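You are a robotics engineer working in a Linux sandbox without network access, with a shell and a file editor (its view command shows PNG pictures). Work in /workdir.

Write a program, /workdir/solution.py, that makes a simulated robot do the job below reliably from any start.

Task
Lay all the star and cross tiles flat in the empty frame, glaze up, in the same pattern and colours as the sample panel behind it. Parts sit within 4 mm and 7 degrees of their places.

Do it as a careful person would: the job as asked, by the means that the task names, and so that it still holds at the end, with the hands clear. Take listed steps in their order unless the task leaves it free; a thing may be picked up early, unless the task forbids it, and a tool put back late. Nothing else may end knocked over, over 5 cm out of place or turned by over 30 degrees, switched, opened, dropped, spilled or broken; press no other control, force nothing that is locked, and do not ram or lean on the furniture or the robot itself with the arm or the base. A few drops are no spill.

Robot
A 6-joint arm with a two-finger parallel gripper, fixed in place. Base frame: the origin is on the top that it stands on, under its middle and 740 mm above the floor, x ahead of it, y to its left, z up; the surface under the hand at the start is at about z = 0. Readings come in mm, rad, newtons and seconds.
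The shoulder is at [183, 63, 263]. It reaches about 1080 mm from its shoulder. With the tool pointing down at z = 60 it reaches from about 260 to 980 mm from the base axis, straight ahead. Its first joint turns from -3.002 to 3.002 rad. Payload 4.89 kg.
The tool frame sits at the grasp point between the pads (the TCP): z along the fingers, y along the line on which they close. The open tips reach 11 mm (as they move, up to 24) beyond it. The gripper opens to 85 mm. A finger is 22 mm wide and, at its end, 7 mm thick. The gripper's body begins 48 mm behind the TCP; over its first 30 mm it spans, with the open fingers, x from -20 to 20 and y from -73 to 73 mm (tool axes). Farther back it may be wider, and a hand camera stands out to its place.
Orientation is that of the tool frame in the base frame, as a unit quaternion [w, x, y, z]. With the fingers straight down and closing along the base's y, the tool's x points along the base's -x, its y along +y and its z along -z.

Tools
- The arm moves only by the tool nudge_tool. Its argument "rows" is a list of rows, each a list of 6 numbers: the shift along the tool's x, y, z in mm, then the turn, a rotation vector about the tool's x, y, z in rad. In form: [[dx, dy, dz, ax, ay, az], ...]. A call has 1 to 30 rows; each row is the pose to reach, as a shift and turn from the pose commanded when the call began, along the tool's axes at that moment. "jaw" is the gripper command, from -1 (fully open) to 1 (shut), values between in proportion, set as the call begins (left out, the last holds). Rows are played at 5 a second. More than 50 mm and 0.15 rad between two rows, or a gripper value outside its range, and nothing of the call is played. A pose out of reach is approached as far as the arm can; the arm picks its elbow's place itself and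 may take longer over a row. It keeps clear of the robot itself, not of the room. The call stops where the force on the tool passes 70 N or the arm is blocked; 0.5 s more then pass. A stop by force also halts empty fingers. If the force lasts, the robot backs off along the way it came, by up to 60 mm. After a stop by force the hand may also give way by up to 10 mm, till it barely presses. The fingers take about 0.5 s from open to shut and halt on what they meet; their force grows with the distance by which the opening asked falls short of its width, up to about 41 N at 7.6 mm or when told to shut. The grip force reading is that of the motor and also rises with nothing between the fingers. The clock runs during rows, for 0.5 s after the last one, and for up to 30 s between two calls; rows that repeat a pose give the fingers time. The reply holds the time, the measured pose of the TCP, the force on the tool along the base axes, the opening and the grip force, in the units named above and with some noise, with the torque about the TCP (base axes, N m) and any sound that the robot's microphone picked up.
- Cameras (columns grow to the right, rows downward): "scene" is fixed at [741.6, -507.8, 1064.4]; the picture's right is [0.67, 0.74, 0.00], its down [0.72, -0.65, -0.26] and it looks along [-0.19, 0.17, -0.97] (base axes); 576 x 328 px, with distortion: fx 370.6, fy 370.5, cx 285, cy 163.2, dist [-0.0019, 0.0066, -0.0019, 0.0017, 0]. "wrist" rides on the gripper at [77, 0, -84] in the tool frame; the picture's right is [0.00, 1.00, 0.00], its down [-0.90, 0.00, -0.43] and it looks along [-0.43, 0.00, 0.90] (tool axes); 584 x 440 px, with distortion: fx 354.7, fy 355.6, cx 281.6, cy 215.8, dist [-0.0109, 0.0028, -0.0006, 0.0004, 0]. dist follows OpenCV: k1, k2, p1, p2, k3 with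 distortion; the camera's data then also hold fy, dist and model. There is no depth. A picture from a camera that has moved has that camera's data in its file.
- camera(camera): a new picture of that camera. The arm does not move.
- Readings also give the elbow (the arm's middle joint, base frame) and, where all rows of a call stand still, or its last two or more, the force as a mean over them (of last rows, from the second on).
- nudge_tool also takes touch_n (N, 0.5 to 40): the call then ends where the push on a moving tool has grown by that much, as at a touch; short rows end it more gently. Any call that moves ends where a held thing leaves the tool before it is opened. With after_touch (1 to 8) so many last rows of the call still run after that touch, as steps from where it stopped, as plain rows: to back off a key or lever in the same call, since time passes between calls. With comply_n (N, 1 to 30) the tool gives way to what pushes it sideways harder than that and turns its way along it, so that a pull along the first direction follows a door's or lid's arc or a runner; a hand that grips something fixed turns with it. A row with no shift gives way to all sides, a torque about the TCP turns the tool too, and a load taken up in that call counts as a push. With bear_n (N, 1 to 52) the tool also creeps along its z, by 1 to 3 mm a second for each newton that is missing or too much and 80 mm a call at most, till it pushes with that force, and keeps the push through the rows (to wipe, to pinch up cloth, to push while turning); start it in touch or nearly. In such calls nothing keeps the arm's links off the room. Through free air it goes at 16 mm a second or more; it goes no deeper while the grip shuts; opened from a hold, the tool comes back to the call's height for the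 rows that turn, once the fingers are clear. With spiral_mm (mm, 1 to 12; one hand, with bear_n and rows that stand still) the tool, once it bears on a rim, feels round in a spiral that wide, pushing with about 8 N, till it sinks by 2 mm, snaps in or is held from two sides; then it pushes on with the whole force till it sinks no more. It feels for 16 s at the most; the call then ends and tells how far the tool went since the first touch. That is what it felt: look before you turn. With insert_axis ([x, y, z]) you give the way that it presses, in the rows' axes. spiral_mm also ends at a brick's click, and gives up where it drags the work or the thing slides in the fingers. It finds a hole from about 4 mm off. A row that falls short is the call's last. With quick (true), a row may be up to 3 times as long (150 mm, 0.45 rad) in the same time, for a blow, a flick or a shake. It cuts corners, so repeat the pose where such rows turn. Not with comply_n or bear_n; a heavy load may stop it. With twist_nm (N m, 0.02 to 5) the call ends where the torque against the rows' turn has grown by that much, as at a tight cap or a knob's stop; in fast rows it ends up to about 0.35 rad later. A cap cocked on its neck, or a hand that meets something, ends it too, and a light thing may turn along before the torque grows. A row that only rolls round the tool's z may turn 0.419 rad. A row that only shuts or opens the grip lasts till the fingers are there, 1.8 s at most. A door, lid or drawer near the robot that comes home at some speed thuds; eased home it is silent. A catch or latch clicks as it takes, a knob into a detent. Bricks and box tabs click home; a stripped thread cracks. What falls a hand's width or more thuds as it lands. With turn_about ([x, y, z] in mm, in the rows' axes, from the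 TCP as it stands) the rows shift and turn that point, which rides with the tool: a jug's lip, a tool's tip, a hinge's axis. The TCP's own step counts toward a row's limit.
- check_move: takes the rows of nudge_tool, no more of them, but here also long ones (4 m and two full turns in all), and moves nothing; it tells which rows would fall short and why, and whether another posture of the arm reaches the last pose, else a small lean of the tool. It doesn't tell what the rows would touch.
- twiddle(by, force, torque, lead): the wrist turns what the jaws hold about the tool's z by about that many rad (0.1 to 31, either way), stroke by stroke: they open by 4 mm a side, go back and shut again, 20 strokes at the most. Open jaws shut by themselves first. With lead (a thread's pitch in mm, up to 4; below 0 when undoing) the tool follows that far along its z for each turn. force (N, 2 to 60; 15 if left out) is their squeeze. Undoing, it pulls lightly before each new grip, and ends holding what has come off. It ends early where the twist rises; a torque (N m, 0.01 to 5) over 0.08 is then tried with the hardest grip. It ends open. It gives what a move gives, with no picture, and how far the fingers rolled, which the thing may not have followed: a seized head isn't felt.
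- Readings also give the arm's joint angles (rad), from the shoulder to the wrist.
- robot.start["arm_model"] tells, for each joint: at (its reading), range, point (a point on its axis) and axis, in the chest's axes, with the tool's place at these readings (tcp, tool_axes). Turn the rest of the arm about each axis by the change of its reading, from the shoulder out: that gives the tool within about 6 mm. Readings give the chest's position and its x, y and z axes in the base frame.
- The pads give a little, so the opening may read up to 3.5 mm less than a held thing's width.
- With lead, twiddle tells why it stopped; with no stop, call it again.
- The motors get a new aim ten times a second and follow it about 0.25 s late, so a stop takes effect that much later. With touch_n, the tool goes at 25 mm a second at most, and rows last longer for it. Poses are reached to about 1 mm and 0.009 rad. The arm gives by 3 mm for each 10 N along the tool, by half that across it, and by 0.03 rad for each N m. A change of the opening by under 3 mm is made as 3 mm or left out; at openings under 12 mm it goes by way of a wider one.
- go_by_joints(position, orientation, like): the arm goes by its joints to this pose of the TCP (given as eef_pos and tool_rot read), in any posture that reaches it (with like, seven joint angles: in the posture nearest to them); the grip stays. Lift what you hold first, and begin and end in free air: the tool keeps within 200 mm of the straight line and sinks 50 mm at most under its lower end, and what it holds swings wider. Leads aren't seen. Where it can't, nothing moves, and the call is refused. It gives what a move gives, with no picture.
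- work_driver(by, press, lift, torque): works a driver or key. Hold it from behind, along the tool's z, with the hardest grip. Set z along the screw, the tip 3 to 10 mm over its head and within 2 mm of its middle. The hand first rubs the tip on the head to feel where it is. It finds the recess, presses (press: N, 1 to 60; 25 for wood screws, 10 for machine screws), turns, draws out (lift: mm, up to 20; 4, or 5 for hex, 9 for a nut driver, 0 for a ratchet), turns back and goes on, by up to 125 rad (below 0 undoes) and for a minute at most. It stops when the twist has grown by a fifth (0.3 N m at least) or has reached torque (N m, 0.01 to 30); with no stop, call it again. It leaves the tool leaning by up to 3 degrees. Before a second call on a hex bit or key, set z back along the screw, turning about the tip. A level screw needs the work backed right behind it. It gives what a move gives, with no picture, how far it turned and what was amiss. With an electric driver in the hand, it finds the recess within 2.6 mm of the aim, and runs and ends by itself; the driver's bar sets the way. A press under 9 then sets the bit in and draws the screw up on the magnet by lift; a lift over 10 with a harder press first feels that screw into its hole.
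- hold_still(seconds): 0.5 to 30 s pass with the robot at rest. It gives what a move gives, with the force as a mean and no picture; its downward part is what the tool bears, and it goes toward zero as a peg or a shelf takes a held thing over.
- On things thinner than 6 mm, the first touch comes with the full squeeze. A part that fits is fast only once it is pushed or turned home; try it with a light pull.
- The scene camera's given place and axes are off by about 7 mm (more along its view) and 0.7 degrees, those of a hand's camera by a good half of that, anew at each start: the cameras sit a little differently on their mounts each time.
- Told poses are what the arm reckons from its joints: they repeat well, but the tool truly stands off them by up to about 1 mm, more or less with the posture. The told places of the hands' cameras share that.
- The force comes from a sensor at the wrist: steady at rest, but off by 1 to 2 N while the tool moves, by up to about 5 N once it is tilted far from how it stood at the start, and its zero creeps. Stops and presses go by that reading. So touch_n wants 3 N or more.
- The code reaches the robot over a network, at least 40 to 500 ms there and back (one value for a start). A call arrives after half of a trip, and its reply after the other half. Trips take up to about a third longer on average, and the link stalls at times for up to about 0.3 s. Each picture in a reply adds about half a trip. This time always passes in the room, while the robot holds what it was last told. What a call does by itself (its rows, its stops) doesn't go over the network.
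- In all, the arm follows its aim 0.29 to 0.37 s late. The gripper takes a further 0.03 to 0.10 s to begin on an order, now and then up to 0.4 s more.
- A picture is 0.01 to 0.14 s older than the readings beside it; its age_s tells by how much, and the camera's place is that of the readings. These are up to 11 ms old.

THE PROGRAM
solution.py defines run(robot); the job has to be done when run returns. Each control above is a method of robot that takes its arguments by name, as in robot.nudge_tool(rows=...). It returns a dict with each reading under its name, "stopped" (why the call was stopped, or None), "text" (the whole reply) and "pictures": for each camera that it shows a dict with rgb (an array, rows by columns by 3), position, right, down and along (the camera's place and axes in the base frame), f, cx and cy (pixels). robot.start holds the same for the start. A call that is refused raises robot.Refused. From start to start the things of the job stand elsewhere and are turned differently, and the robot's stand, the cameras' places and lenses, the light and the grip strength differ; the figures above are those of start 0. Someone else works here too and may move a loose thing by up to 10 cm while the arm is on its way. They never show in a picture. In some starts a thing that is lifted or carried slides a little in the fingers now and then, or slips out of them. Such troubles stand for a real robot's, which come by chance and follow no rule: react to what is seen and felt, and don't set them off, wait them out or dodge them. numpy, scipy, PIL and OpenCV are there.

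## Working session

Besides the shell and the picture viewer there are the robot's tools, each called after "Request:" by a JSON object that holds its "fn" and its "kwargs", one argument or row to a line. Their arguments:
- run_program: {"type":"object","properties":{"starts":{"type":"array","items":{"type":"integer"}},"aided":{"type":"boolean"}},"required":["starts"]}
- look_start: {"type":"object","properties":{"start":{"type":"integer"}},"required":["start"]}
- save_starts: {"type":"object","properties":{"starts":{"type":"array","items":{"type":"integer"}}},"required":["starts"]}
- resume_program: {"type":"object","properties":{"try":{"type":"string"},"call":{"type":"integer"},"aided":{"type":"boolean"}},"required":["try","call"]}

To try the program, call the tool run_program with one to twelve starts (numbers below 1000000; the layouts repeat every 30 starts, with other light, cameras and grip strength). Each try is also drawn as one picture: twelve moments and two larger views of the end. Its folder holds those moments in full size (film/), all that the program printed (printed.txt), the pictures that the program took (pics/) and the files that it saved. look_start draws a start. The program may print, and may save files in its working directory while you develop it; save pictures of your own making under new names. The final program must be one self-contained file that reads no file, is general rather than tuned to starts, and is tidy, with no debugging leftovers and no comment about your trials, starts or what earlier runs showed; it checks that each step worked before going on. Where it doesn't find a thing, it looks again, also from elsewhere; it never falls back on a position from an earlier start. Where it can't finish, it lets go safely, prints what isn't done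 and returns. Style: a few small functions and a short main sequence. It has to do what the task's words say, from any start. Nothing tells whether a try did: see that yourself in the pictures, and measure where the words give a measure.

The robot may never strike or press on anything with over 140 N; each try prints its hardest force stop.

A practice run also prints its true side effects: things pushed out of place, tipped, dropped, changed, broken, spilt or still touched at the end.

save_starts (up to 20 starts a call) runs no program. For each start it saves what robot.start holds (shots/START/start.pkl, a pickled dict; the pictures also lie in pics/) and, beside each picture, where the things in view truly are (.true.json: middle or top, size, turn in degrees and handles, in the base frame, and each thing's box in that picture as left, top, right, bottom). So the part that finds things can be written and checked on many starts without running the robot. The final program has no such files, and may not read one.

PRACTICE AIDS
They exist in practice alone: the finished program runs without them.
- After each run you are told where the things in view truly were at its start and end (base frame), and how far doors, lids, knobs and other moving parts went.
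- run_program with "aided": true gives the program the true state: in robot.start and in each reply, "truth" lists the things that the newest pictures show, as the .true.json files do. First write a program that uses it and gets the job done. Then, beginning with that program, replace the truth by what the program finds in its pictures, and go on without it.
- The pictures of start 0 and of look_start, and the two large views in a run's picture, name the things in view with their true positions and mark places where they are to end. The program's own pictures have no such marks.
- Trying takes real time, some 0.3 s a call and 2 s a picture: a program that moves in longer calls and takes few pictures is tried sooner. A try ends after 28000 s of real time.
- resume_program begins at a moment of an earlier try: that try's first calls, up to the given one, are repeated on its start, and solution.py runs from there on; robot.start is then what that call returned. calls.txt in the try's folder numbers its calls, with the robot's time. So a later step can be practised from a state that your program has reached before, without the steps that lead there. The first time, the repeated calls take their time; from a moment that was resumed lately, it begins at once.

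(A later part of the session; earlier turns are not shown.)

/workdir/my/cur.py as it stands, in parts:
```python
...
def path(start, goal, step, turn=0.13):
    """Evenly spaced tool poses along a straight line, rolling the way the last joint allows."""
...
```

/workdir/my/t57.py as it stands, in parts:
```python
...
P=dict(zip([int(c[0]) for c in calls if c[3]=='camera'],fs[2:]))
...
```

```bash
cd /workdir && sed -n 290,505p src/p4_job.py
```

```text
ROUND = [(300, 190), (300, -90), (0, 170), (-290, 160), (-290, -90), (0, -230), (280, -260),
         (450, 50), (280, 330), (-280, 320), (-420, 30), (-250, -260)]


def survey(arm, bench):
    """Looks round the table, then closely where the scene camera hints at a tile, in the frame and all round,
    till every tile of the pattern has been seen."""
    points = list(apply(bench.frame, lifted([(-70, 0), (70, 0)] + ROUND, THICK)))
    for point in points[2:]:
        if bench.missing():
            observe(arm, bench, arm.aim(point, 360), point, 300)
    for point in hints(arm, bench) + points:
        look_for(arm, bench, point)


def hints(arm, bench):
    """Points where the scene camera shows something like a missing tile."""
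    if not bench.missing():
        return []
    scene = View(arm.robot.camera(camera="scene")["pictures"]["scene"])
    scene.erase([apply(bench.sample, lifted(OUTSIDE))])
    points = [middle_of(t) for t in spot_tiles(scene, bench.frame[:3, 3], 560, THICK, list(bench.missing()), 0.5)]
    return [p for p in points if all(norm((middle_of(t) - p)[:2]) > 45 for t in bench.tiles)][:4]


def look_for(arm, bench, point, but=Counter()):
    """Looks from close by and from several sides round a point for the missing tiles, but for some."""
    point = np.array([*point[:2], THICK])
    for distance, lean in ((260, (0, 0)), (220, (0.3, 0.2)), (220, (-0.3, 0.2)), (240, (0, -0.4))):
        if bench.missing() - but:
            observe(arm, bench, arm.aim(point, distance, (*lean, -1)), point, 220)


# ---------------------------------------------------------------- gripping

# In the tile's axes: where the pads meet it, the way the camera looks, the width between the pads,
# how far the tips go below the glaze, and how much less this grip is liked than the best.
Grip = namedtuple("Grip", "x y yaw width depth cost")
GRIPS = {
    "cross": [Grip(0, 0, 45, 52.3, 9, 0), Grip(24.5, 0, 0, 21.4, 9, 2), Grip(24.5, 0, 180, 21.4, 9, 4)],
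    "edge": [Grip(0, 24.5, 90, 21.4, 9, 0), Grip(0, 24.5, -90, 21.4, 9, 2),
             Grip(0, 19.8, 0, 37.6, 6, 4), Grip(0, 19.8, 180, 37.6, 6, 4)],
    "corner": [Grip(24.5, 5.85, 0, 9.7, 6, 0), Grip(5.85, 24.5, 90, 9.7, 6, 0),
               Grip(24.5, 5.85, 180, 9.7, 6, 8), Grip(5.85, 24.5, -90, 9.7, 6, 8)],
    **{kind: [Grip(0, 0, 0, 77.2, 6, 0), Grip(0, 0, 22.5, 68.2, 6, 7)] for kind in STARS}}
TILTS = np.array([10, 20, 30, 38, 45, -10, -18, -26, -33]) * DEG    # for where an upright hand won't do
SHALLOW, DEEP = 3.5, 11.5
Plan = namedtuple("Plan", "cost tool width opening direct")
HOVER = 50.0    # how far above its grip the hand looks at a tile


def finger_gap(tool, openings, solids):
    """The least sideways gap between the fingers and whatever reaches up to them."""
    points = apply(tool, np.vstack([finger_points(opening) for opening in openings]))
    low = [(outline, points[points[:, 2] < top + 1]) for outline, top in solids]
    return min([distance_outside(outline, p).min() for outline, p in low if len(p)] + [20 * (points[:, 2].min() > 1)])


def finger_lift(tool, openings, solids):
    """How far the tool must stay above a pose for the fingers to clear what is under them."""
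    points = apply(tool, np.vstack([finger_points(opening) for opening in openings]))
    heights = [(points[distance_outside(outline, points) < 1.5, 2], top) for outline, top in solids]
    return max([top + 1.3 - z.min() for z, top in heights if len(z)] + [1.3 - points[:, 2].min(), 0])


@lru_cache(None)
def grip_pose(kind, grip, tilt, depth):
    """The tool's pose on a tile, in the tile's axes; depth is that of the pads' lowest corners.

    Slanted fingers are moved along the pads till they clear the rest of the tile.
    """
    for shift in (0, 2, -2, 4, -4, 6, -6, 8, -8):
        tips = level(grip.x, grip.y, 11 * abs(np.sin(tilt)) - depth, grip.yaw * DEG) @ level(shift) @ hand_pose(0, tilt)
        tool = tips @ level(z=-tip_reach(grip.width))
        if finger_gap(raised(tool, THICK), [grip.width + 12], [(OUTLINE[kind], THICK)]) > 2.5:
            break
    return tool


def room_cost(arm, tools, above):
    """Grows as the arm's room shrinks at tool poses and above them; infinite where there is too little."""
    room = np.minimum(clearance(tools, arm.panels), clearance([raised(T, above) for T in tools], arm.panels))
    return np.where(room > 10, np.maximum(35 - room, 0) / 5, np.inf)


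def plan_grips(arm, bench, tile, place):
    """The ways to pick a tile up, best first; a direct one also allows laying it in its place."""
    others, plans = bench.solids(middle_of(tile), tile), []
    for grip in GRIPS[tile.kind]:
        for tilt, depth in [(0, grip.depth), (0, SHALLOW)] + [(tilt, DEEP) for tilt in TILTS]:
            hold = grip_pose(tile.kind, grip, tilt, depth)
            tools = np.array([T @ hold for T in turns_of(tile)])
            laying = room_cost(arm, [T @ hold for T in turns_of(place)], 25).min() if tilt == 0 else np.inf
            costs = grip.cost + room_cost(arm, tools, HOVER) + min(laying, 15) + 6 * abs(tilt) + 8 * (depth == SHALLOW)
            costs += 0.5 * abs(roll_of(tools) - roll_of(arm.tool[None]))
            for tool, cost in zip(tools, costs):
                for play in (12, 7) if cost < np.inf else ():
                    opening = min(grip.width + play, OPEN)
                    gap = finger_gap(tool, (grip.width, opening), others)
                    if gap > 1.5:
                        tight = 1.5 * max(5 - gap, 0) + (play < 10)
                        plans.append(Plan(cost + tight, tool, grip.width, opening, laying < 15))
    return sorted(plans, key=lambda plan: plan.cost)


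def look_closely(arm, bench, tile, place):
    """The tile as seen from just above, and from a second side unless it lies flat; None if it is gone."""
    point = middle_of(tile)
    hovers = [raised(plan.tool, HOVER) for plan in plan_grips(arm, bench, tile, place)[:4]]
    view = arm.look() if any(arm.travel(hover) for hover in hovers) else arm.aim(point, 220)
    if not observe(arm, bench, view, point, 150):
        return None
    alike = [t for t in bench.spare_tiles() if t.kind == tile.kind and spread(t.pose, tile.pose) < 25 and not fallen(t)]
    tile = min(alike, key=lambda t: spread(t.pose, tile.pose), default=None)
    if tile is None or lies_flat(tile):
        return tile
    across = (view.eye - point) * [1, 1, 0]
    other = arm.aim(middle_of(tile), 220, 0.45 * across / max(norm(across), 1) - [0, 0, 1])
    bench.forget(tile)
    tile, quality = bench.refine([v for v in (view, other) if v], tile, (8, 5, 3, 2, 1, 1))
    bench.tiles += [tile] * int(quality > 0.55)
    return tile if quality > 0.55 else None


def grasp(arm, plans, tries):
    """Shuts the fingers on a tile, by another plan after each failed try.  Returns the plan, or None."""
    for plan in (plans[2 * tries:] + plans[:2 * tries])[:12]:
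        above, off = raised(plan.tool, 20), difference(arm.tool, plan.tool)
        if (norm(off[3:]) > 0.3 or spread(arm.tool, above) > 30) and not arm.travel(raised(plan.tool, HOVER)):
            continue
        if not arm.can_reach(above, plan.tool):
            continue
        arm.follow(path(arm.tool, above, 15) + [above] * 2, plan.opening)
        if arm.settle(above, 1.2) and arm.lower(plan.tool, 0.9):
            arm.grip(plan.width)
            if -4.5 < arm.opening - plan.width < (3 if plan.direct else 9):
                return plan
        arm.rise(HOVER, plan.opening)
        break
    return None


def feel_held(arm, view, held):
    """The held tile's pose in the tool's axes as far as a view shows it, or None if it has slid away."""
    expected = Tile(held.kind, arm.tool @ held.pose)
    if view.shows(posed_edges(expected).points).sum() < 12:
        return held
    fits = [(*fit_tile([view], expected, sigmas, reaches), doubt) for sigmas, doubt in ((FLAT, 0), (FREE, 0.06))
            for reaches in ((3, 2, 1, 1), (9, 6, 4, 2, 1, 1))]
    tile, quality, _ = max(fits, key=lambda option: option[1] - option[2])
    return Tile(held.kind, inv(arm.tool) @ tile.pose) if quality > 0.6 else None


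def best_landing(arm, bench, held, targets, extra=0.0):
    """Of these poses for the held tile, the best to let go at: (the pose, the tool's pose), or None."""
    tools = np.array([T @ inv(held.pose) for T in targets])
    costs = extra + room_cost(arm, tools, 25) + 0.5 * abs(roll_of(tools) - roll_of(arm.tool[None]))
    options = []
    for k in [k for k in np.argsort(costs) if costs[k] < np.inf][:8]:
        lift = max(1.0, finger_lift(tools[k], (arm.opening, arm.opening + 8), bench.solids(targets[k][:3, 3])))
        options.append((costs[k] + lift, targets[k], raised(tools[k], lift)))
    return min(options, key=lambda option: option[0])[1:] if options else None


def carry(arm, bench, held, target):
    """Carries the held tile to above a pose, higher if it is held by a leg and may droop; False where that failed."""
    top = max([LAID] + [footprint(tile)[1] for tile in bench.tiles]) + 20 * (SYMMETRY[held.kind] == 1)
    above = raised(target, top + 10 - body_of(Tile(held.kind, target))[:, 2].min()) @ inv(held.pose)
    return arm.travel(above, above[2, 3] + 40 * max(slope(target), slope(arm.tool @ held.pose))) and arm.holds()


def let_go(arm, bench, held, play):
    bench.tiles.append(Tile(held.kind, arm.tool @ held.pose))
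    arm.rise(30, arm.opening + play)


def lay(arm, bench, held, index):
    """Lays the held tile in its place.  Returns the tile as it is held where that can't be done."""
    for _ in range(4):
        landing = best_landing(arm, bench, held, turns_of(bench.place(index))) if arm.holds() else None
        if landing is None or not carry(arm, bench, held, landing[0]):
            break
        view = arm.look()
        seen = feel_held(arm, view, held)
        if seen is None:
            break
        held = seen
        outline = outline_of(Tile(held.kind, arm.tool @ held.pose))
        view.hide(np.vstack([outline + [0, 0, 1], outline - [0, 0, THICK]]))
        if not keep_frame(arm, bench, view):
            continue
        landing = best_landing(arm, bench, held, turns_of(bench.snug(index)))
        if landing is None or slope(landing[1]) > 15 * DEG or not carry(arm, bench, held, landing[0]):
            break
        target, tool = landing
        if arm.settle(raised(tool, LAID + THICK + 4 - (tool @ held.pose)[2, 3]), 0.9):
            arm.lower(tool, 0.6)
        if arm.holds() and arm.tool[2, 3] - tool[2, 3] < 3:
            let_go(arm, bench, Tile(held.kind, inv(arm.tool) @ target), 8)
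            return None
        arm.rise(20)
    return held


def spot_cost(arm, bench, spot, here):
    """Grows as a spot of the table leaves less room for a tile and an upright hand, or is no short way off."""
    point = spot[:3, 3]
    gap = min([distance_outside(outline, [point])[0] for outline, _ in bench.solids(point)] + [70])
    if gap < TIP + 7:
        return np.inf
    hands = [raised(spot, 30) @ hand_pose(yaw) for yaw in np.arange(0, 360, 45) * DEG]
    return (70 - gap) / 3 + 2 * np.median(room_cost(arm, hands, HOVER)) + abs(spread(spot, here) - 80) / 100


def set_aside(arm, bench, held, rests, hold=None):
    """Puts the held tile down on a free spot of the table round the frame, resting in one of these ways.
```

```bash
cd /workdir && ls runs/035_start21 | head; sed -n 290,520p runs/035_start21/calls.txt | cut -c1-110 | awk 'NR%1==0' | head -60; cat my/t57.py; cat my/replay.py | head -80
```

```text
calls.txt
film
film.png
pics
printed.txt
solution.py
290 540.1 s nudge_tool
291 541.2 s nudge_tool
292 543.4 s nudge_tool
293 544.5 s nudge_tool
294 546.7 s nudge_tool
295 547.7 s nudge_tool
296 548.2 s camera
297 551.4 s nudge_tool
298 551.8 s camera
299 552.5 s check_move
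300 554.4 s nudge_tool
301 557.4 s nudge_tool
302 559.0 s nudge_tool
303 561.5 s nudge_tool
304 562.6 s hold_still
305 564.3 s nudge_tool
306 564.8 s camera
307 567.8 s nudge_tool
308 568.3 s camera
309 571.0 s nudge_tool
310 571.5 s camera
311 576.0 s nudge_tool
312 576.5 s camera
313 581.0 s nudge_tool
314 581.5 s camera
315 583.2 s nudge_tool
316 583.7 s camera
317 586.9 s nudge_tool
318 587.4 s camera
319 590.2 s nudge_tool
320 590.8 s camera
321 594.4 s nudge_tool
322 594.8 s camera
323 599.4 s nudge_tool
324 599.9 s camera
325 602.3 s nudge_tool
326 602.9 s camera
327 606.1 s nudge_tool
328 606.6 s camera
329 611.6 s nudge_tool
330 612.1 s camera
331 615.3 s nudge_tool
332 615.8 s camera
333 618.9 s nudge_tool
334 619.4 s camera
335 624.4 s nudge_tool
336 624.9 s camera
337 630.5 s nudge_tool
338 631.0 s camera
339 634.0 s nudge_tool
340 634.5 s camera
341 635.4 s camera
342 638.3 s nudge_tool
343 638.8 s camera
344 641.8 s nudge_tool
345 642.3 s camera
346 645.8 s nudge_tool
347 646.3 s camera
348 650.4 s nudge_tool
349 650.8 s camera
import sys,glob,json,cv2,numpy as np
sys.path.insert(0,'my'); import replay
np.set_printoptions(suppress=True,precision=2,linewidth=220)
m=replay.load('my/cur.py')
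def pic(f):
    p=json.load(open(f[:-4]+'.json')); p['rgb']=cv2.imread(f)[:,:,::-1].copy()
    for k in ('position','right','down','along','dist'): p[k]=np.array(p[k],float)
    return p
d='runs/035_start21'
calls=[l.split() for l in open(d+'/calls.txt')]
fs=sorted(glob.glob(d+'/pics/*.png'),key=lambda f:(int(f.split('/')[-1].split('_')[0]),f))
P=dict(zip([int(c[0]) for c in calls if c[3]=='camera'],fs[2:]))
p0=pic(fs[1]); T=m.told_pose(p0)
import pickle; camera=pickle.load(open('my/layouts.pkl','rb'))[0]['camera']
def view(c,mount=np.eye(4)):
    p=pic(P[c]); tool=m.told_pose(p)@m.inv(camera)
    return m.View(p,mount,[m.apply(tool,b) for b in m.hand_bodies(85)])
cs=sorted(P)
mount,frame,q=m.calibrate([view(c) for c in cs[:4]],m.level(522,-237,0,.01))
def bench():
    b=m.Bench(frame); b.sample=m.sample_guesses(frame)[0]
    b.pattern=m.CROSS_PLACES+[m.Tile(*s) for s in zip(['white','yellow','blue','blue','yellow','white'],m.STAR_PLACES)]
    b.tiles=[b.place(k) for k in list(range(12))+[14,17]]
    b.tiles+=[m.Tile(k,m.level(x,y,14,np.radians(a))) for k,x,y,a in (('white',192,-190,7),('blue',221,-366,8),('yellow',198,-43,17))]
    return b
if __name__=='__main__':
  print(q,frame[:2,3])
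  pl=m.Bench.plausible
  def plaus(s,v,t):
    r=pl(s,v,t)
    if t.kind=='yellow' and m.norm(m.middle_of(t)[:2]-[415,-320])<50:
        spots = np.vstack([m.turned([[17, 0], [21, 0]], (k + 0.5) * np.pi / 4) for k in range(8)])
        col,seen=v.sample(v.project(m.apply(t.pose,m.lifted(spots)))[None]); e=m.tile_edges('yellow')
        print('    ',m.middle_of(t),'slope',round(m.slope(t.pose)/m.DEG),'q %.2f'%m.fit_tile([v],t,m.STEADY,(1,))[1],m.glaze_of(v,t.pose),np.median(col[seen],0),'dist %.0f'%m.norm(v.eye-m.middle_of(t)),'shown %.2f'%v.shows(m.apply(t.pose,e.points+5*e.normals)).mean(),r)
    return r
  m.Bench.plausible=plaus
  for c in (306,308,310,312,314,316,326,340,343,345,347,349,351,353,355,357,359,464):
    b=bench(); v=view(c,mount); n=len(b.tiles); print(c)
    b.discover(v,np.array([430,-300,14.]),220); print('   found',[(t.kind,m.middle_of(t)) for t in b.tiles[n:]])
"""Replays a recorded run offline."""
import pickle,sys,types,glob,cv2,numpy as np
class Refused(Exception): pass
class End(BaseException): pass
def record(d):
    start,calls=pickle.load(open(d+'/rec.pkl','rb'))
    files=sorted(glob.glob(d+'/pics/*.png'),key=lambda f:(int(f.split('/')[-1].split('_')[0]),f))
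    rd=lambda f:cv2.imread(f)[:,:,::-1].copy()
    for f in files[:2]: start['pictures'][f.split('_')[-1][:-4]]['rgb']=rd(f)
    it=iter(files[2:])
    for name,k,out in calls:
        for p in (out.get('pictures') or {}).values():
            f=next(it,None)
            if f: p['rgb']=rd(f); p['file']=f
    def arr(p):
        for k in ('position','right','down','along','dist'): p[k]=np.array(p[k],float)
    for p in start['pictures'].values(): arr(p)
    for c in calls:
        for p in (c[2].get('pictures') or {}).values(): arr(p)
    return start,calls
class Fake:
    Refused=Refused
    def __init__(s,d,upto=None):
        s.start,s.calls=record(d); s.i=0; s.upto=upto or len(s.calls)
    def __getattr__(s,name):
        def f(**k):
            if s.i>=s.upto or s.calls[s.i][0]!=name: raise End(s.i)
            s.i+=1; return s.calls[s.i-1][2]
        return f
def load(src):
    m=types.ModuleType('sol'); exec(compile(open(src).read(),src,'exec'),m.__dict__); return m
def state(d,upto,src=None,quiet=True):
    """(module, locals) at the moment the program asks for call upto+1"""
    m=load(src or d+'/solution.py')
    if quiet: m._log=lambda *a:None
    fake=Fake(d,upto)
    try: m.run(fake)
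    except End as e:
        tb=e.__traceback__; L={'calls':fake.calls,'at':e.args[0]}
        while tb:
            L.update(tb.tb_frame.f_locals); tb=tb.tb_next
        return m,L
    return m,None
def view_at(m,arm,calls,c):
    p=calls[c-1][2]['pictures']['wrist']; tool=m.told_pose(p)@m.inv(arm.camera)
    op=[k[2]['opening'] for k in calls[:c] if 'opening' in k[2]][-1]
    return m.View(p,arm.mount,[m.apply(tool,b) for b in m.hand_bodies(op)])
def draw(v,pts=(),z=1.5,gamma=.75):
    im=cv2.resize(v.picture['rgb'][:,:,::-1],None,fx=z,fy=z,interpolation=cv2.INTER_CUBIC); im=np.uint8(255*(im/255.)**gamma)
    for P,col in pts:
        for px in (v.project(P) if P.shape[1]==3 else P): cv2.circle(im,tuple(np.int32(np.clip((px*z+(z-1)/2),-1e4,1e4)*16)),18,col,-1,shift=4)
    cs,_=cv2.findContours(cv2.resize(v.clear,None,fx=z,fy=z,interpolation=cv2.INTER_NEAREST),cv2.RETR_LIST,cv2.CHAIN_APPROX_NONE); cv2.drawContours(im,cs,-1,(255,0,255),1)
    return im
```

```bash
cd /workdir && cat > my/t58.py <<'E'
import sys; sys.path.insert(0,'my')
from t57 import *
ims=[]
for c in (298,306,308,314,316,343,345,462,464):
    im=cv2.imread(P[c]); cv2.putText(im,str(c),(8,28),0,1,(0,0,255),2); ims.append(im)
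cv2.imwrite('my/s21.png',np.vstack([np.hstack(ims[i:i+3]) for i in (0,3,6)]))
E
python3 my/t58.py; sed -n 350,520p runs/035_start21/calls.txt | awk '{printf "%s:%s:%s ",$1,$2,substr($4,1,3)}'
```

```text
350:653.0:nud 351:653.5:cam 352:657.0:nud 353:657.5:cam 354:661.0:nud 355:661.5:cam 356:664.4:nud 357:664.9:cam 358:667.5:nud 359:668.0:cam 360:671.7:nud 361:672.2:cam 362:676.1:nud 363:676.6:cam 364:679.5:nud 365:680.0:cam 366:683.2:nud 367:683.7:cam 368:686.1:nud 369:686.6:cam 370:688.5:nud 371:689.0:cam 372:691.5:nud 373:692.0:cam 374:695.1:nud 375:695.8:cam 376:697.6:nud 377:698.1:cam 378:699.9:nud 379:700.5:cam 380:702.9:nud 381:703.4:cam 382:706.4:nud 383:706.9:cam 384:709.1:nud 385:709.6:cam 386:712.6:nud 387:713.1:cam 388:715.8:nud 389:716.2:cam 390:719.6:nud 391:720.1:cam 392:722.3:nud 393:722.8:cam 394:725.2:nud 395:725.8:cam 396:729.6:nud 397:730.1:cam 398:735.2:nud 399:735.7:cam 400:737.5:nud 401:738.0:cam 402:740.6:nud 403:741.2:cam 404:743.6:nud 405:744.1:cam 406:747.3:nud 407:747.8:cam 408:749.7:nud 409:750.2:cam 410:752.6:nud 411:753.1:cam 412:757.2:nud 413:757.7:cam 414:760.8:nud 415:761.3:cam 416:763.0:nud 417:763.5:cam 418:765.4:nud 419:765.9:cam 420:767.2:nud 421:767.7:cam 422:770.8:nud 423:771.2:cam 424:773.2:nud 425:773.8:cam 426:775.6:nud 427:776.1:cam 428:777.5:nud 429:778.0:cam 430:780.8:nud 431:781.3:cam 432:783.6:nud 433:784.1:cam 434:787.3:nud 435:787.8:cam 436:790.0:nud 437:790.5:cam 438:796.3:nud 439:797.3:nud 440:797.9:cam 441:799.5:nud 442:800.0:cam 443:803.9:nud 444:804.4:cam 445:807.6:nud 446:808.1:cam 447:813.5:nud 448:814.0:cam 449:816.2:nud 450:816.7:cam 451:818.1:nud 452:818.6:cam 453:824.2:nud 454:824.8:cam 455:827.8:nud 456:828.3:cam 457:830.0:nud 458:830.5:cam 459:832.5:nud 460:833.0:cam 461:836.1:nud 462:836.6:cam 463:839.3:nud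 464:839.8:cam 465:842.6:nud 466:843.1:cam 467:845.9:nud 468:846.0:che 469:847.6:nud 470:850.7:nud 471:852.3:nud 472:854.2:nud 473:854.7:cam 474:856.4:nud 475:857.4:nud 476:859.1:nud 477:860.3:hol 478:861.5:nud 479:862.8:nud 480:863.3:cam 481:864.7:nud 482:865.8:nud 483:867.8:nud 484:868.9:hol 485:870.1:nud 486:871.4:nud 487:871.9:cam 488:873.5:nud 489:874.6:nud 490:876.3:nud 491:877.4:hol 492:878.6:nud 493:879.9:nud 494:880.4:cam 495:881.9:nud 496:882.9:nud 497:884.7:nud 498:885.9:hol 499:887.1:nud 500:889.3:nud 501:893.2:nud 502:895.6:nud 503:897.7:nud 504:898.2:cam 505:900.3:nud 506:900.9:cam 507:904.9:nud 508:905.4:cam 509:907.2:che 510:909.1:nud 511:912.1:nud 512:913.8:nud 513:915.4:nud 514:915.9:cam 515:917.5:nud 516:918.7:nud 517:921.6:nud 518:922.6:nud 519:925.0:nud 520:926.1:nud 
```

View /workdir/my/s21.png

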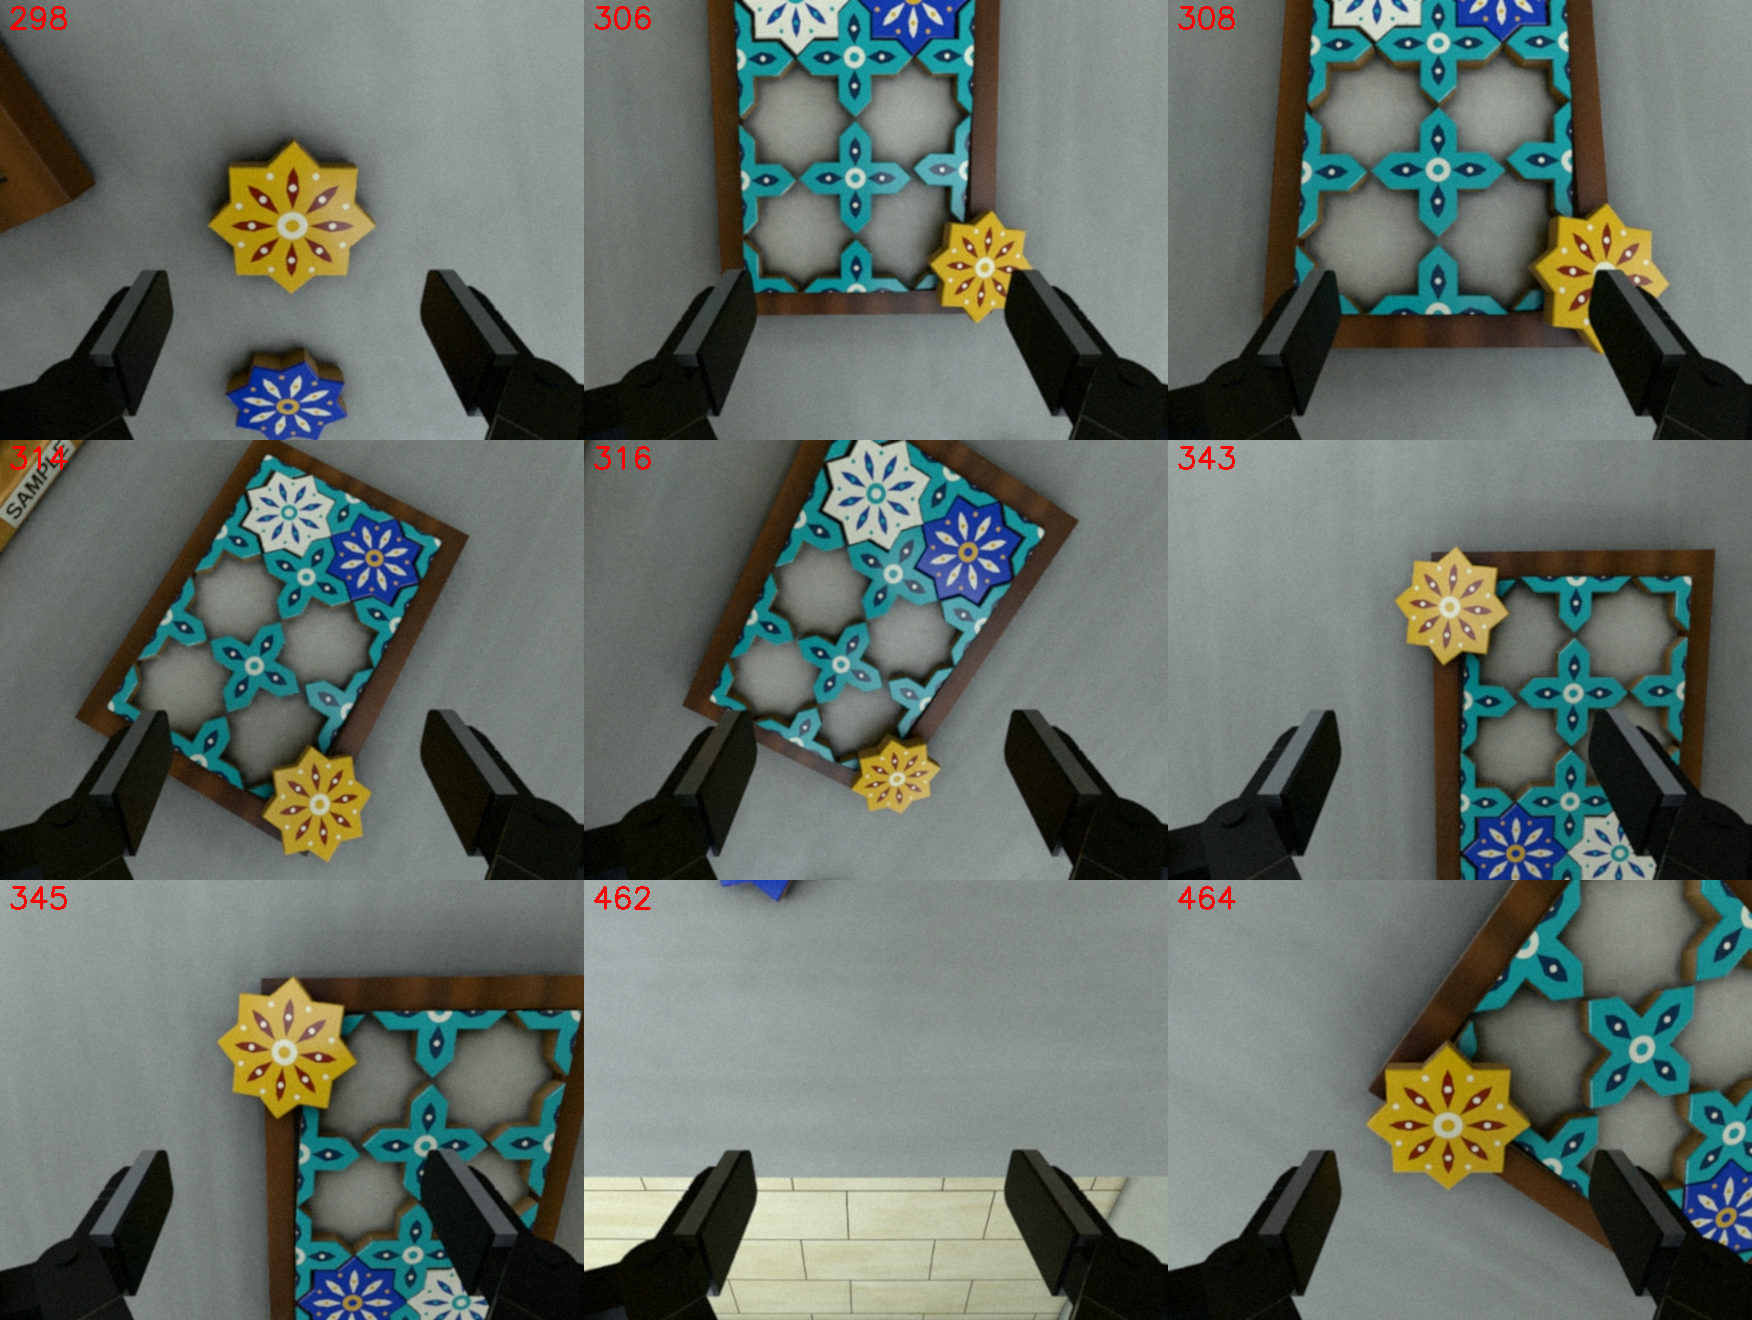

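Request:
{"fn": "run_program", "kwargs": {
  "starts": [50,51,52,53,54,55,56,57,58,59]
}}

```text
start 50: the program ran to its end; ended at 1121 s after 605 calls; force stops 0; side effects: none; picture: runs/036_start50/film.png
truly, at the start (base frame, mm): tile frame middle [290.0, -535.0, 13.0], turned -87.0 degrees; corner tile middle [432.0, -418.0, 7.0], turned -85.0 degrees; corner tile middle [461.0, -498.0, 7.0], turned -77.0 degrees; corner tile middle [444.0, -567.0, 7.0], turned 26.0 degrees; corner tile middle [451.0, -642.0, 7.0], turned -78.0 degrees; edge tile middle [287.0, -754.0, 7.0], turned -94.0 degrees; edge tile middle [373.0, -761.0, 7.0], turned -102.0 degrees; edge tile middle [455.0, -742.0, 7.0], turned -75.0 degrees; edge tile middle [294.0, -903.0, 7.0], turned -96.0 degrees; edge tile middle [378.0, -860.0, 7.0], turned -115.0 degrees; edge tile middle [471.0, -837.0, 7.0], turned -87.0 degrees; white star tile middle [309.0, -179.0, 7.0], turned -83.0 degrees; yellow star tile middle [165.0, -314.0, 7.0], turned -91.0 degrees; blue star tile middle [420.0, -315.0, 7.0], turned -73.0 degrees; blue star tile middle [177.0, -209.0, 7.0], turned -95.0 degrees; yellow star tile middle [505.0, -204.0, 7.0], turned -76.0 degrees
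truly, at the end (base frame, mm): tile frame middle [290.0, -535.0, 13.0], turned -87.0 degrees; corner tile middle [356.0, -631.0, 23.0], turned 93.0 degrees; corner tile middle [236.0, -640.0, 23.0], turned 4.0 degrees; corner tile middle [223.0, -439.0, 23.0], turned -86.0 degrees; corner tile middle [344.0, -430.0, 23.0], turned -178.0 degrees; edge tile middle [284.0, -435.0, 23.0], turned -177.0 degrees; edge tile middle [228.0, -499.0, 23.0], turned -87.0 degrees; edge tile middle [234.0, -579.0, 23.0], turned -86.0 degrees; edge tile middle [296.0, -635.0, 23.0], turned 2.0 degrees; edge tile middle [347.0, -491.0, 23.0], turned 94.0 degrees; edge tile middle [352.0, -571.0, 23.0], turned 93.0 degrees; white star tile middle [246.0, -457.0, 23.0], turned -87.0 degrees; yellow star tile middle [330.0, -532.0, 23.0], turned -87.0 degrees; blue star tile middle [255.0, -618.0, 23.0], turned -86.0 degrees; blue star tile middle [324.0, -452.0, 23.0], turned -87.0 degrees; yellow star tile middle [250.0, -537.0, 23.0], turned -132.0 degrees
All tiles lie in the frame as in the sample.

start 51: the program ran to its end; ended at 672 s after 329 calls; force stops 0; side effects: none; picture: runs/036_start51/film.png
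truly, at the start (base frame, mm): tile frame middle [522.0, -237.0, 13.0], turned 1.0 degrees; corner tile middle [416.0, -53.0, 7.0], turned 125.0 degrees; corner tile middle [494.0, -91.0, 7.0], turned -106.0 degrees; corner tile middle [581.0, -61.0, 7.0], turned 176.0 degrees; corner tile middle [647.0, -78.0, 7.0], turned -7.0 degrees; edge tile middle [734.0, -197.0, 7.0], turned 27.0 degrees; edge tile middle [754.0, -116.0, 7.0], turned 9.0 degrees; edge tile middle [747.0, -47.0, 7.0], turned 11.0 degrees; edge tile middle [864.0, -283.0, 7.0], turned -13.0 degrees; edge tile middle [864.0, -186.0, 7.0], turned 14.0 degrees; edge tile middle [796.0, 51.0, 7.0], turned 7.0 degrees; white star tile middle [192.0, -190.0, 7.0], turned 7.0 degrees; yellow star tile middle [335.0, -414.0, 7.0], turned -23.0 degrees; blue star tile middle [315.0, -80.0, 7.0], turned 17.0 degrees; blue star tile middle [221.0, -366.0, 7.0], turned 8.0 degrees; yellow star tile middle [198.0, -43.0, 7.0], turned 17.0 degrees
truly, at the end (base frame, mm): tile frame middle [522.0, -237.0, 13.0], turned 1.0 degrees; corner tile middle [622.0, -176.0, 23.0], turned -179.0 degrees; corner tile middle [623.0, -296.0, 23.0], turned 90.0 degrees; corner tile middle [421.0, -177.0, 23.0], turned -90.0 degrees; corner tile middle [422.0, -299.0, 23.0], turned 0.0 degrees; edge tile middle [422.0, -238.0, 23.0], turned -89.0 degrees; edge tile middle [483.0, -297.0, 23.0], turned 0.0 degrees; edge tile middle [563.0, -297.0, 23.0], turned 0.0 degrees; edge tile middle [483.0, -176.0, 23.0], turned -179.0 degrees; edge tile middle [563.0, -177.0, 23.0], turned -179.0 degrees; edge tile middle [621.0, -236.0, 23.0], turned 90.0 degrees; white star tile middle [443.0, -278.0, 23.0], turned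 45.0 degrees; yellow star tile middle [522.0, -197.0, 23.0], turned 1.0 degrees; blue star tile middle [603.0, -276.0, 23.0], turned 45.0 degrees; blue star tile middle [443.0, -198.0, 23.0], turned 46.0 degrees; yellow star tile middle [523.0, -278.0, 23.0], turned 1.0 degrees
All tiles lie in the frame as in the sample.

start 52: the program ran to its end; ended at 637 s after 318 calls; force stops 0; side effects: none; picture: runs/036_start52/film.png
truly, at the start (base frame, mm): tile frame middle [534.0, 252.0, 13.0], turned -1.0 degrees; corner tile middle [416.0, 430.0, 7.0], turned -18.0 degrees; corner tile middle [490.0, 407.0, 7.0], turned -157.0 degrees; corner tile middle [563.0, 470.0, 7.0], turned -10.0 degrees; corner tile middle [645.0, 423.0, 7.0], turned 112.0 degrees; edge tile middle [744.0, 314.0, 7.0], turned 15.0 degrees; edge tile middle [742.0, 392.0, 7.0], turned -2.0 degrees; edge tile middle [740.0, 478.0, 7.0], turned -26.0 degrees; edge tile middle [873.0, 241.0, 7.0], turned 38.0 degrees; edge tile middle [900.0, 327.0, 7.0], turned -7.0 degrees; edge tile middle [868.0, 468.0, 7.0], turned -34.0 degrees; white star tile middle [205.0, 310.0, 7.0], turned 8.0 degrees; yellow star tile middle [327.0, 152.0, 7.0], turned -3.0 degrees; blue star tile middle [319.0, 438.0, 7.0], turned 16.0 degrees; blue star tile middle [230.0, 128.0, 7.0], turned -3.0 degrees; yellow star tile middle [198.0, 434.0, 7.0], turned 46.0 degrees
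truly, at the end (base frame, mm): tile frame middle [534.0, 252.0, 13.0], turned -1.0 degrees; corner tile middle [636.0, 312.0, 23.0], turned 179.0 degrees; corner tile middle [633.0, 190.0, 23.0], turned 89.0 degrees; corner tile middle [434.0, 194.0, 23.0], turned -1.0 degrees; corner tile middle [435.0, 313.0, 23.0], turned -91.0 degrees; edge tile middle [434.0, 253.0, 23.0], turned -91.0 degrees; edge tile middle [494.0, 193.0, 23.0], turned -1.0 degrees; edge tile middle [574.0, 192.0, 23.0], turned 0.0 degrees; edge tile middle [495.0, 312.0, 23.0], turned 179.0 degrees; edge tile middle [575.0, 311.0, 23.0], turned 179.0 degrees; edge tile middle [633.0, 250.0, 23.0], turned 88.0 degrees; white star tile middle [456.0, 214.0, 23.0], turned -1.0 degrees; yellow star tile middle [535.0, 292.0, 23.0], turned -1.0 degrees; blue star tile middle [613.0, 210.0, 23.0], turned -1.0 degrees; blue star tile middle [456.0, 292.0, 23.0], turned -1.0 degrees; yellow star tile middle [534.0, 212.0, 23.0], turned -1.0 degrees
All tiles lie in the frame as in the sample.

start 53: the program ran to its end; ended at 618 s after 340 calls; force stops 0; side effects: none; picture: runs/036_start53/film.png
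truly, at the start (base frame, mm): tile frame middle [525.0, 260.0, 13.0], turned 2.0 degrees; corner tile middle [499.0, 435.0, 7.0], turned 32.0 degrees; corner tile middle [564.0, 400.0, 7.0], turned 2.0 degrees; corner tile middle [617.0, 464.0, 7.0], turned 23.0 degrees; edge tile middle [756.0, 290.0, 7.0], turned 2.0 degrees; edge tile middle [733.0, 360.0, 7.0], turned 5.0 degrees; edge tile middle [753.0, 436.0, 7.0], turned -3.0 degrees; edge tile middle [856.0, 295.0, 7.0], turned 11.0 degrees; edge tile middle [838.0, 359.0, 7.0], turned -5.0 degrees; edge tile middle [807.0, 571.0, 7.0], turned 6.0 degrees; yellow star tile middle [337.0, 93.0, 7.0], turned 3.0 degrees; blue star tile middle [317.0, 444.0, 7.0], turned 21.0 degrees; yellow star tile middle [187.0, 421.0, 7.0], turned 31.0 degrees; white star tile middle [292.0, 254.0, 7.0], turned 2.0 degrees; cross tile middle [754.0, 185.0, 7.0], turned 9.0 degrees; cross tile middle [868.0, 154.0, 7.0], turned 81.0 degrees
truly, at the end (base frame, mm): tile frame middle [525.0, 260.0, 13.0], turned 2.0 degrees; corner tile middle [623.0, 324.0, 23.0], turned -178.0 degrees; corner tile middle [627.0, 203.0, 23.0], turned 92.0 degrees; corner tile middle [427.0, 196.0, 23.0], turned 2.0 degrees; corner tile middle [423.0, 317.0, 23.0], turned -87.0 degrees; edge tile middle [486.0, 198.0, 23.0], turned 2.0 degrees; edge tile middle [426.0, 257.0, 23.0], turned -88.0 degrees; edge tile middle [567.0, 201.0, 23.0], turned 2.0 degrees; edge tile middle [563.0, 321.0, 23.0], turned -178.0 degrees; edge tile middle [483.0, 318.0, 23.0], turned -178.0 degrees; edge tile middle [625.0, 265.0, 23.0], turned 93.0 degrees; white star tile middle [447.0, 217.0, 23.0], turned -43.0 degrees; yellow star tile middle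 [525.0, 300.0, 23.0], turned 46.0 degrees; blue star tile middle [607.0, 223.0, 23.0], turned 2.0 degrees; blue star tile middle [444.0, 297.0, 23.0], turned 2.0 degrees; yellow star tile middle [527.0, 221.0, 23.0], turned 2.0 degrees
All tiles lie in the frame as in the sample.

start 54: the program ran to its end; ended at 559 s after 341 calls; force stops 0; side effects: none; picture: runs/036_start54/film.png
truly, at the start (base frame, mm): tile frame middle [527.0, 171.0, 13.0], turned 2.0 degrees; corner tile middle [410.0, 374.0, 7.0], turned -13.0 degrees; corner tile middle [474.0, 410.0, 7.0], turned -2.0 degrees; corner tile middle [519.0, 320.0, 7.0], turned 115.0 degrees; corner tile middle [599.0, 365.0, 7.0], turned 121.0 degrees; edge tile middle [733.0, 246.0, 7.0], turned -7.0 degrees; edge tile middle [759.0, 337.0, 7.0], turned 8.0 degrees; edge tile middle [746.0, 422.0, 7.0], turned -3.0 degrees; edge tile middle [857.0, 269.0, 7.0], turned 3.0 degrees; edge tile middle [906.0, 331.0, 7.0], turned -10.0 degrees; edge tile middle [843.0, 405.0, 7.0], turned -11.0 degrees; white star tile middle [197.0, 255.0, 7.0], turned 6.0 degrees; yellow star tile middle [323.0, 117.0, 7.0], turned -9.0 degrees; blue star tile middle [324.0, 400.0, 7.0], turned 1.0 degrees; blue star tile middle [216.0, 94.0, 7.0], turned -2.0 degrees; yellow star tile middle [205.0, 376.0, 7.0], turned 33.0 degrees
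truly, at the end (base frame, mm): tile frame middle [527.0, 171.0, 13.0], turned 2.0 degrees; corner tile middle [423.0, 229.0, 23.0], turned -89.0 degrees; corner tile middle [626.0, 235.0, 23.0], turned -179.0 degrees; corner tile middle [428.0, 108.0, 23.0], turned 2.0 degrees; corner tile middle [630.0, 114.0, 23.0], turned 92.0 degrees; edge tile middle [427.0, 169.0, 23.0], turned -89.0 degrees; edge tile middle [489.0, 111.0, 23.0], turned 2.0 degrees; edge tile middle [569.0, 112.0, 23.0], turned 1.0 degrees; edge tile middle [485.0, 230.0, 23.0], turned -179.0 degrees; edge tile middle [627.0, 173.0, 23.0], turned 91.0 degrees; edge tile middle [565.0, 233.0, 23.0], turned -178.0 degrees; white star tile middle [448.0, 130.0, 23.0], turned -44.0 degrees; yellow star tile middle [524.0, 212.0, 23.0], turned 2.0 degrees; blue star tile middle [608.0, 133.0, 23.0], turned -44.0 degrees; blue star tile middle [446.0, 209.0, 23.0], turned 47.0 degrees; yellow star tile middle [528.0, 132.0, 23.0], turned 1.0 degrees
All tiles lie in the frame as in the sample.

start 55: the program ran to its end; ended at 578 s after 350 calls; force stops 0; side effects: none; picture: runs/036_start55/film.png
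truly, at the start (base frame, mm): tile frame middle [210.0, 536.0, 13.0], turned 47.0 degrees; corner tile middle [-22.0, 625.0, 7.0], turned -58.0 degrees; corner tile middle [33.0, 652.0, 7.0], turned 41.0 degrees; corner tile middle [122.0, 679.0, 7.0], turned -21.0 degrees; corner tile middle [157.0, 743.0, 7.0], turned 55.0 degrees; edge tile middle [291.0, 744.0, 7.0], turned 49.0 degrees; edge tile middle [257.0, 798.0, 7.0], turned 49.0 degrees; edge tile middle [206.0, 855.0, 7.0], turned 42.0 degrees; edge tile middle [390.0, 813.0, 7.0], turned 47.0 degrees; edge tile middle [345.0, 856.0, 7.0], turned 46.0 degrees; edge tile middle [291.0, 918.0, 7.0], turned 39.0 degrees; white star tile middle [-71.0, 360.0, 7.0], turned 57.0 degrees; yellow star tile middle [91.0, 352.0, 7.0], turned 31.0 degrees; blue star tile middle [-73.0, 536.0, 7.0], turned 31.0 degrees; blue star tile middle [-9.0, 261.0, 7.0], turned 44.0 degrees; yellow star tile middle [-202.0, 444.0, 7.0], turned 87.0 degrees
truly, at the end (base frame, mm): tile frame middle [210.0, 536.0, 13.0], turned 47.0 degrees; corner tile middle [232.0, 651.0, 23.0], turned -133.0 degrees; corner tile middle [322.0, 569.0, 23.0], turned 137.0 degrees; corner tile middle [97.0, 503.0, 23.0], turned -44.0 degrees; corner tile middle [185.0, 421.0, 23.0], turned 47.0 degrees; edge tile middle [142.0, 463.0, 23.0], turned -43.0 degrees; edge tile middle [227.0, 467.0, 23.0], turned 47.0 degrees; edge tile middle [280.0, 525.0, 23.0], turned 47.0 degrees; edge tile middle [137.0, 547.0, 23.0], turned -133.0 degrees; edge tile middle [279.0, 609.0, 23.0], turned 137.0 degrees; edge tile middle [192.0, 605.0, 23.0], turned -132.0 degrees; white star tile middle [184.0, 451.0, 23.0], turned 47.0 degrees;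 yellow star tile middle [180.0, 563.0, 23.0], turned 47.0 degrees; blue star tile middle [293.0, 567.0, 23.0], turned 2.0 degrees; blue star tile middle [126.0, 506.0, 23.0], turned 47.0 degrees; yellow star tile middle [238.0, 510.0, 23.0], turned 47.0 degrees
All tiles lie in the frame as in the sample.

start 56: the program ran to its end; ended at 592 s after 359 calls; force stops 0; side effects: none; picture: runs/036_start56/film.png
truly, at the start (base frame, mm): tile frame middle [190.0, 557.0, 13.0], turned 41.0 degrees; corner tile middle [-14.0, 608.0, 7.0], turned 30.0 degrees; corner tile middle [43.0, 644.0, 7.0], turned 45.0 degrees; corner tile middle [105.0, 704.0, 7.0], turned 18.0 degrees; corner tile middle [137.0, 786.0, 7.0], turned 51.0 degrees; edge tile middle [333.0, 711.0, 7.0], turned 68.0 degrees; edge tile middle [274.0, 779.0, 7.0], turned 35.0 degrees; edge tile middle [198.0, 833.0, 7.0], turned 44.0 degrees; edge tile middle [395.0, 816.0, 7.0], turned 77.0 degrees; edge tile middle [324.0, 874.0, 7.0], turned 52.0 degrees; edge tile middle [293.0, 949.0, 7.0], turned 26.0 degrees; white star tile middle [-92.0, 349.0, 7.0], turned 63.0 degrees; yellow star tile middle [90.0, 363.0, 7.0], turned 42.0 degrees; blue star tile middle [-68.0, 519.0, 7.0], turned 47.0 degrees; blue star tile middle [98.0, 210.0, 7.0], turned 11.0 degrees; yellow star tile middle [-220.0, 475.0, 7.0], turned 155.0 degrees
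truly, at the end (base frame, mm): tile frame middle [190.0, 557.0, 13.0], turned 41.0 degrees; corner tile middle [226.0, 669.0, 23.0], turned -139.0 degrees; corner tile middle [306.0, 578.0, 23.0], turned 131.0 degrees; corner tile middle [154.0, 445.0, 23.0], turned 41.0 degrees; corner tile middle [74.0, 535.0, 23.0], turned -49.0 degrees; edge tile middle [116.0, 491.0, 23.0], turned -50.0 degrees; edge tile middle [200.0, 486.0, 23.0], turned 41.0 degrees; edge tile middle [260.0, 539.0, 23.0], turned 41.0 degrees; edge tile middle [120.0, 576.0, 23.0], turned -139.0 degrees; edge tile middle [181.0, 628.0, 23.0], turned -139.0 degrees; edge tile middle [265.0, 623.0, 23.0], turned 131.0 degrees; white star tile middle [157.0, 475.0, 23.0], turned 41.0 degrees; yellow star tile middle [163.0, 588.0, 23.0], turned 41.0 degrees; blue star tile middle [276.0, 580.0, 23.0], turned -4.0 degrees; blue star tile middle [104.0, 536.0, 23.0], turned 41.0 degrees; yellow star tile middle [217.0, 527.0, 23.0], turned 86.0 degrees
All tiles lie in the frame as in the sample.

start 57: the program ran to its end; ended at 635 s after 337 calls; force stops 0; side effects: none; picture: runs/036_start57/film.png
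truly, at the start (base frame, mm): tile frame middle [541.0, 238.0, 13.0], turned 1.0 degrees; corner tile middle [437.0, 446.0, 7.0], turned 1.0 degrees; corner tile middle [507.0, 395.0, 7.0], turned -10.0 degrees; corner tile middle [495.0, 468.0, 7.0], turned -14.0 degrees; corner tile middle [621.0, 428.0, 7.0], turned 25.0 degrees; edge tile middle [758.0, 305.0, 7.0], turned 3.0 degrees; edge tile middle [723.0, 377.0, 7.0], turned -2.0 degrees; edge tile middle [722.0, 483.0, 7.0], turned 28.0 degrees; edge tile middle [892.0, 286.0, 7.0], turned -26.0 degrees; edge tile middle [817.0, 377.0, 7.0], turned -4.0 degrees; edge tile middle [879.0, 478.0, 7.0], turned -20.0 degrees; white star tile middle [214.0, 308.0, 7.0], turned -1.0 degrees; yellow star tile middle [323.0, 95.0, 7.0], turned -21.0 degrees; blue star tile middle [310.0, 462.0, 7.0], turned 23.0 degrees; blue star tile middle [183.0, 136.0, 7.0], turned -37.0 degrees; yellow star tile middle [173.0, 444.0, 7.0], turned 99.0 degrees
truly, at the end (base frame, mm): tile frame middle [541.0, 238.0, 13.0], turned 1.0 degrees; corner tile middle [640.0, 299.0, 23.0], turned -180.0 degrees; corner tile middle [442.0, 177.0, 23.0], turned 1.0 degrees; corner tile middle [439.0, 297.0, 23.0], turned -89.0 degrees; corner tile middle [641.0, 180.0, 23.0], turned 91.0 degrees; edge tile middle [501.0, 178.0, 23.0], turned 1.0 degrees; edge tile middle [441.0, 237.0, 23.0], turned -89.0 degrees; edge tile middle [581.0, 179.0, 23.0], turned 1.0 degrees; edge tile middle [580.0, 298.0, 23.0], turned -179.0 degrees; edge tile middle [500.0, 297.0, 23.0], turned -179.0 degrees; edge tile middle [639.0, 240.0, 23.0], turned 91.0 degrees; white star tile middle [462.0, 197.0, 23.0], turned -45.0 degrees; yellow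 star tile middle [540.0, 278.0, 23.0], turned 1.0 degrees; blue star tile middle [620.0, 199.0, 23.0], turned 1.0 degrees; blue star tile middle [460.0, 278.0, 23.0], turned 1.0 degrees; yellow star tile middle [541.0, 199.0, 23.0], turned 46.0 degrees
All tiles lie in the frame as in the sample.

start 58: the program ran to its end; ended at 576 s after 346 calls; force stops 0; side effects: none; picture: runs/036_start58/film.png
truly, at the start (base frame, mm): tile frame middle [539.0, 256.0, 13.0], turned 1.0 degrees; corner tile middle [415.0, 428.0, 7.0], turned 9.0 degrees; corner tile middle [477.0, 467.0, 7.0], turned 8.0 degrees; corner tile middle [510.0, 405.0, 7.0], turned 97.0 degrees; corner tile middle [602.0, 399.0, 7.0], turned 165.0 degrees; edge tile middle [751.0, 300.0, 7.0], turned -126.0 degrees; edge tile middle [739.0, 385.0, 7.0], turned -8.0 degrees; edge tile middle [730.0, 457.0, 7.0], turned -4.0 degrees; edge tile middle [878.0, 259.0, 7.0], turned 0.0 degrees; edge tile middle [857.0, 343.0, 7.0], turned -2.0 degrees; edge tile middle [755.0, 539.0, 7.0], turned 21.0 degrees; white star tile middle [187.0, 307.0, 7.0], turned 9.0 degrees; yellow star tile middle [331.0, 132.0, 7.0], turned -17.0 degrees; blue star tile middle [321.0, 429.0, 7.0], turned 29.0 degrees; blue star tile middle [195.0, 122.0, 7.0], turned -43.0 degrees; yellow star tile middle [202.0, 448.0, 7.0], turned 25.0 degrees
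truly, at the end (base frame, mm): tile frame middle [539.0, 256.0, 13.0], turned 1.0 degrees; corner tile middle [639.0, 316.0, 23.0], turned -177.0 degrees; corner tile middle [438.0, 314.0, 23.0], turned -90.0 degrees; corner tile middle [639.0, 197.0, 23.0], turned 92.0 degrees; corner tile middle [440.0, 194.0, 23.0], turned 2.0 degrees; edge tile middle [439.0, 254.0, 23.0], turned -89.0 degrees; edge tile middle [500.0, 196.0, 23.0], turned 1.0 degrees; edge tile middle [580.0, 197.0, 23.0], turned 1.0 degrees; edge tile middle [578.0, 316.0, 23.0], turned -180.0 degrees; edge tile middle [498.0, 314.0, 23.0], turned -179.0 degrees; edge tile middle [639.0, 257.0, 23.0], turned 91.0 degrees; white star tile middle [462.0, 216.0, 23.0], turned -44.0 degrees; yellow star tile middle [537.0, 295.0, 23.0], turned 1.0 degrees; blue star tile middle [620.0, 218.0, 23.0], turned 1.0 degrees; blue star tile middle [459.0, 295.0, 23.0], turned 1.0 degrees; yellow star tile middle [541.0, 216.0, 23.0], turned -44.0 degrees
All tiles lie in the frame as in the sample.

start 59: the program ran to its end; ended at 657 s after 343 calls; force stops 0; side effects: none; picture: runs/036_start59/film.png
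truly, at the start (base frame, mm): tile frame middle [270.0, -528.0, 13.0], turned -91.0 degrees; corner tile middle [418.0, -414.0, 7.0], turned -91.0 degrees; corner tile middle [459.0, -496.0, 7.0], turned -169.0 degrees; corner tile middle [450.0, -579.0, 7.0], turned -113.0 degrees; corner tile middle [410.0, -648.0, 7.0], turned -79.0 degrees; edge tile middle [287.0, -760.0, 7.0], turned -100.0 degrees; edge tile middle [389.0, -743.0, 7.0], turned -89.0 degrees; edge tile middle [472.0, -741.0, 7.0], turned -109.0 degrees; edge tile middle [182.0, -784.0, 7.0], turned 33.0 degrees; edge tile middle [333.0, -904.0, 7.0], turned -99.0 degrees; edge tile middle [516.0, -842.0, 7.0], turned -93.0 degrees; white star tile middle [310.0, -193.0, 7.0], turned -86.0 degrees; yellow star tile middle [196.0, -308.0, 7.0], turned -99.0 degrees; blue star tile middle [446.0, -326.0, 7.0], turned -53.0 degrees; blue star tile middle [189.0, -160.0, 7.0], turned -125.0 degrees; yellow star tile middle [443.0, -189.0, 7.0], turned -56.0 degrees
truly, at the end (base frame, mm): tile frame middle [270.0, -528.0, 13.0], turned -91.0 degrees; corner tile middle [207.0, -628.0, 23.0], turned -2.0 degrees; corner tile middle [329.0, -629.0, 23.0], turned 88.0 degrees; corner tile middle [334.0, -429.0, 23.0], turned 178.0 degrees; corner tile middle [212.0, -426.0, 23.0], turned -91.0 degrees; edge tile middle [273.0, -427.0, 23.0], turned 179.0 degrees; edge tile middle [211.0, -487.0, 23.0], turned -92.0 degrees; edge tile middle [209.0, -567.0, 23.0], turned -92.0 degrees; edge tile middle [332.0, -490.0, 23.0], turned 88.0 degrees; edge tile middle [330.0, -570.0, 23.0], turned 88.0 degrees; edge tile middle [268.0, -628.0, 23.0], turned -3.0 degrees; white star tile middle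 [233.0, -447.0, 23.0], turned -92.0 degrees; yellow star tile middle [231.0, -527.0, 23.0], turned -91.0 degrees; blue star tile middle [229.0, -607.0, 23.0], turned -92.0 degrees; blue star tile middle [312.0, -449.0, 23.0], turned -92.0 degrees; yellow star tile middle [310.0, -529.0, 23.0], turned -91.0 degrees
All tiles lie in the frame as in the sample.
```

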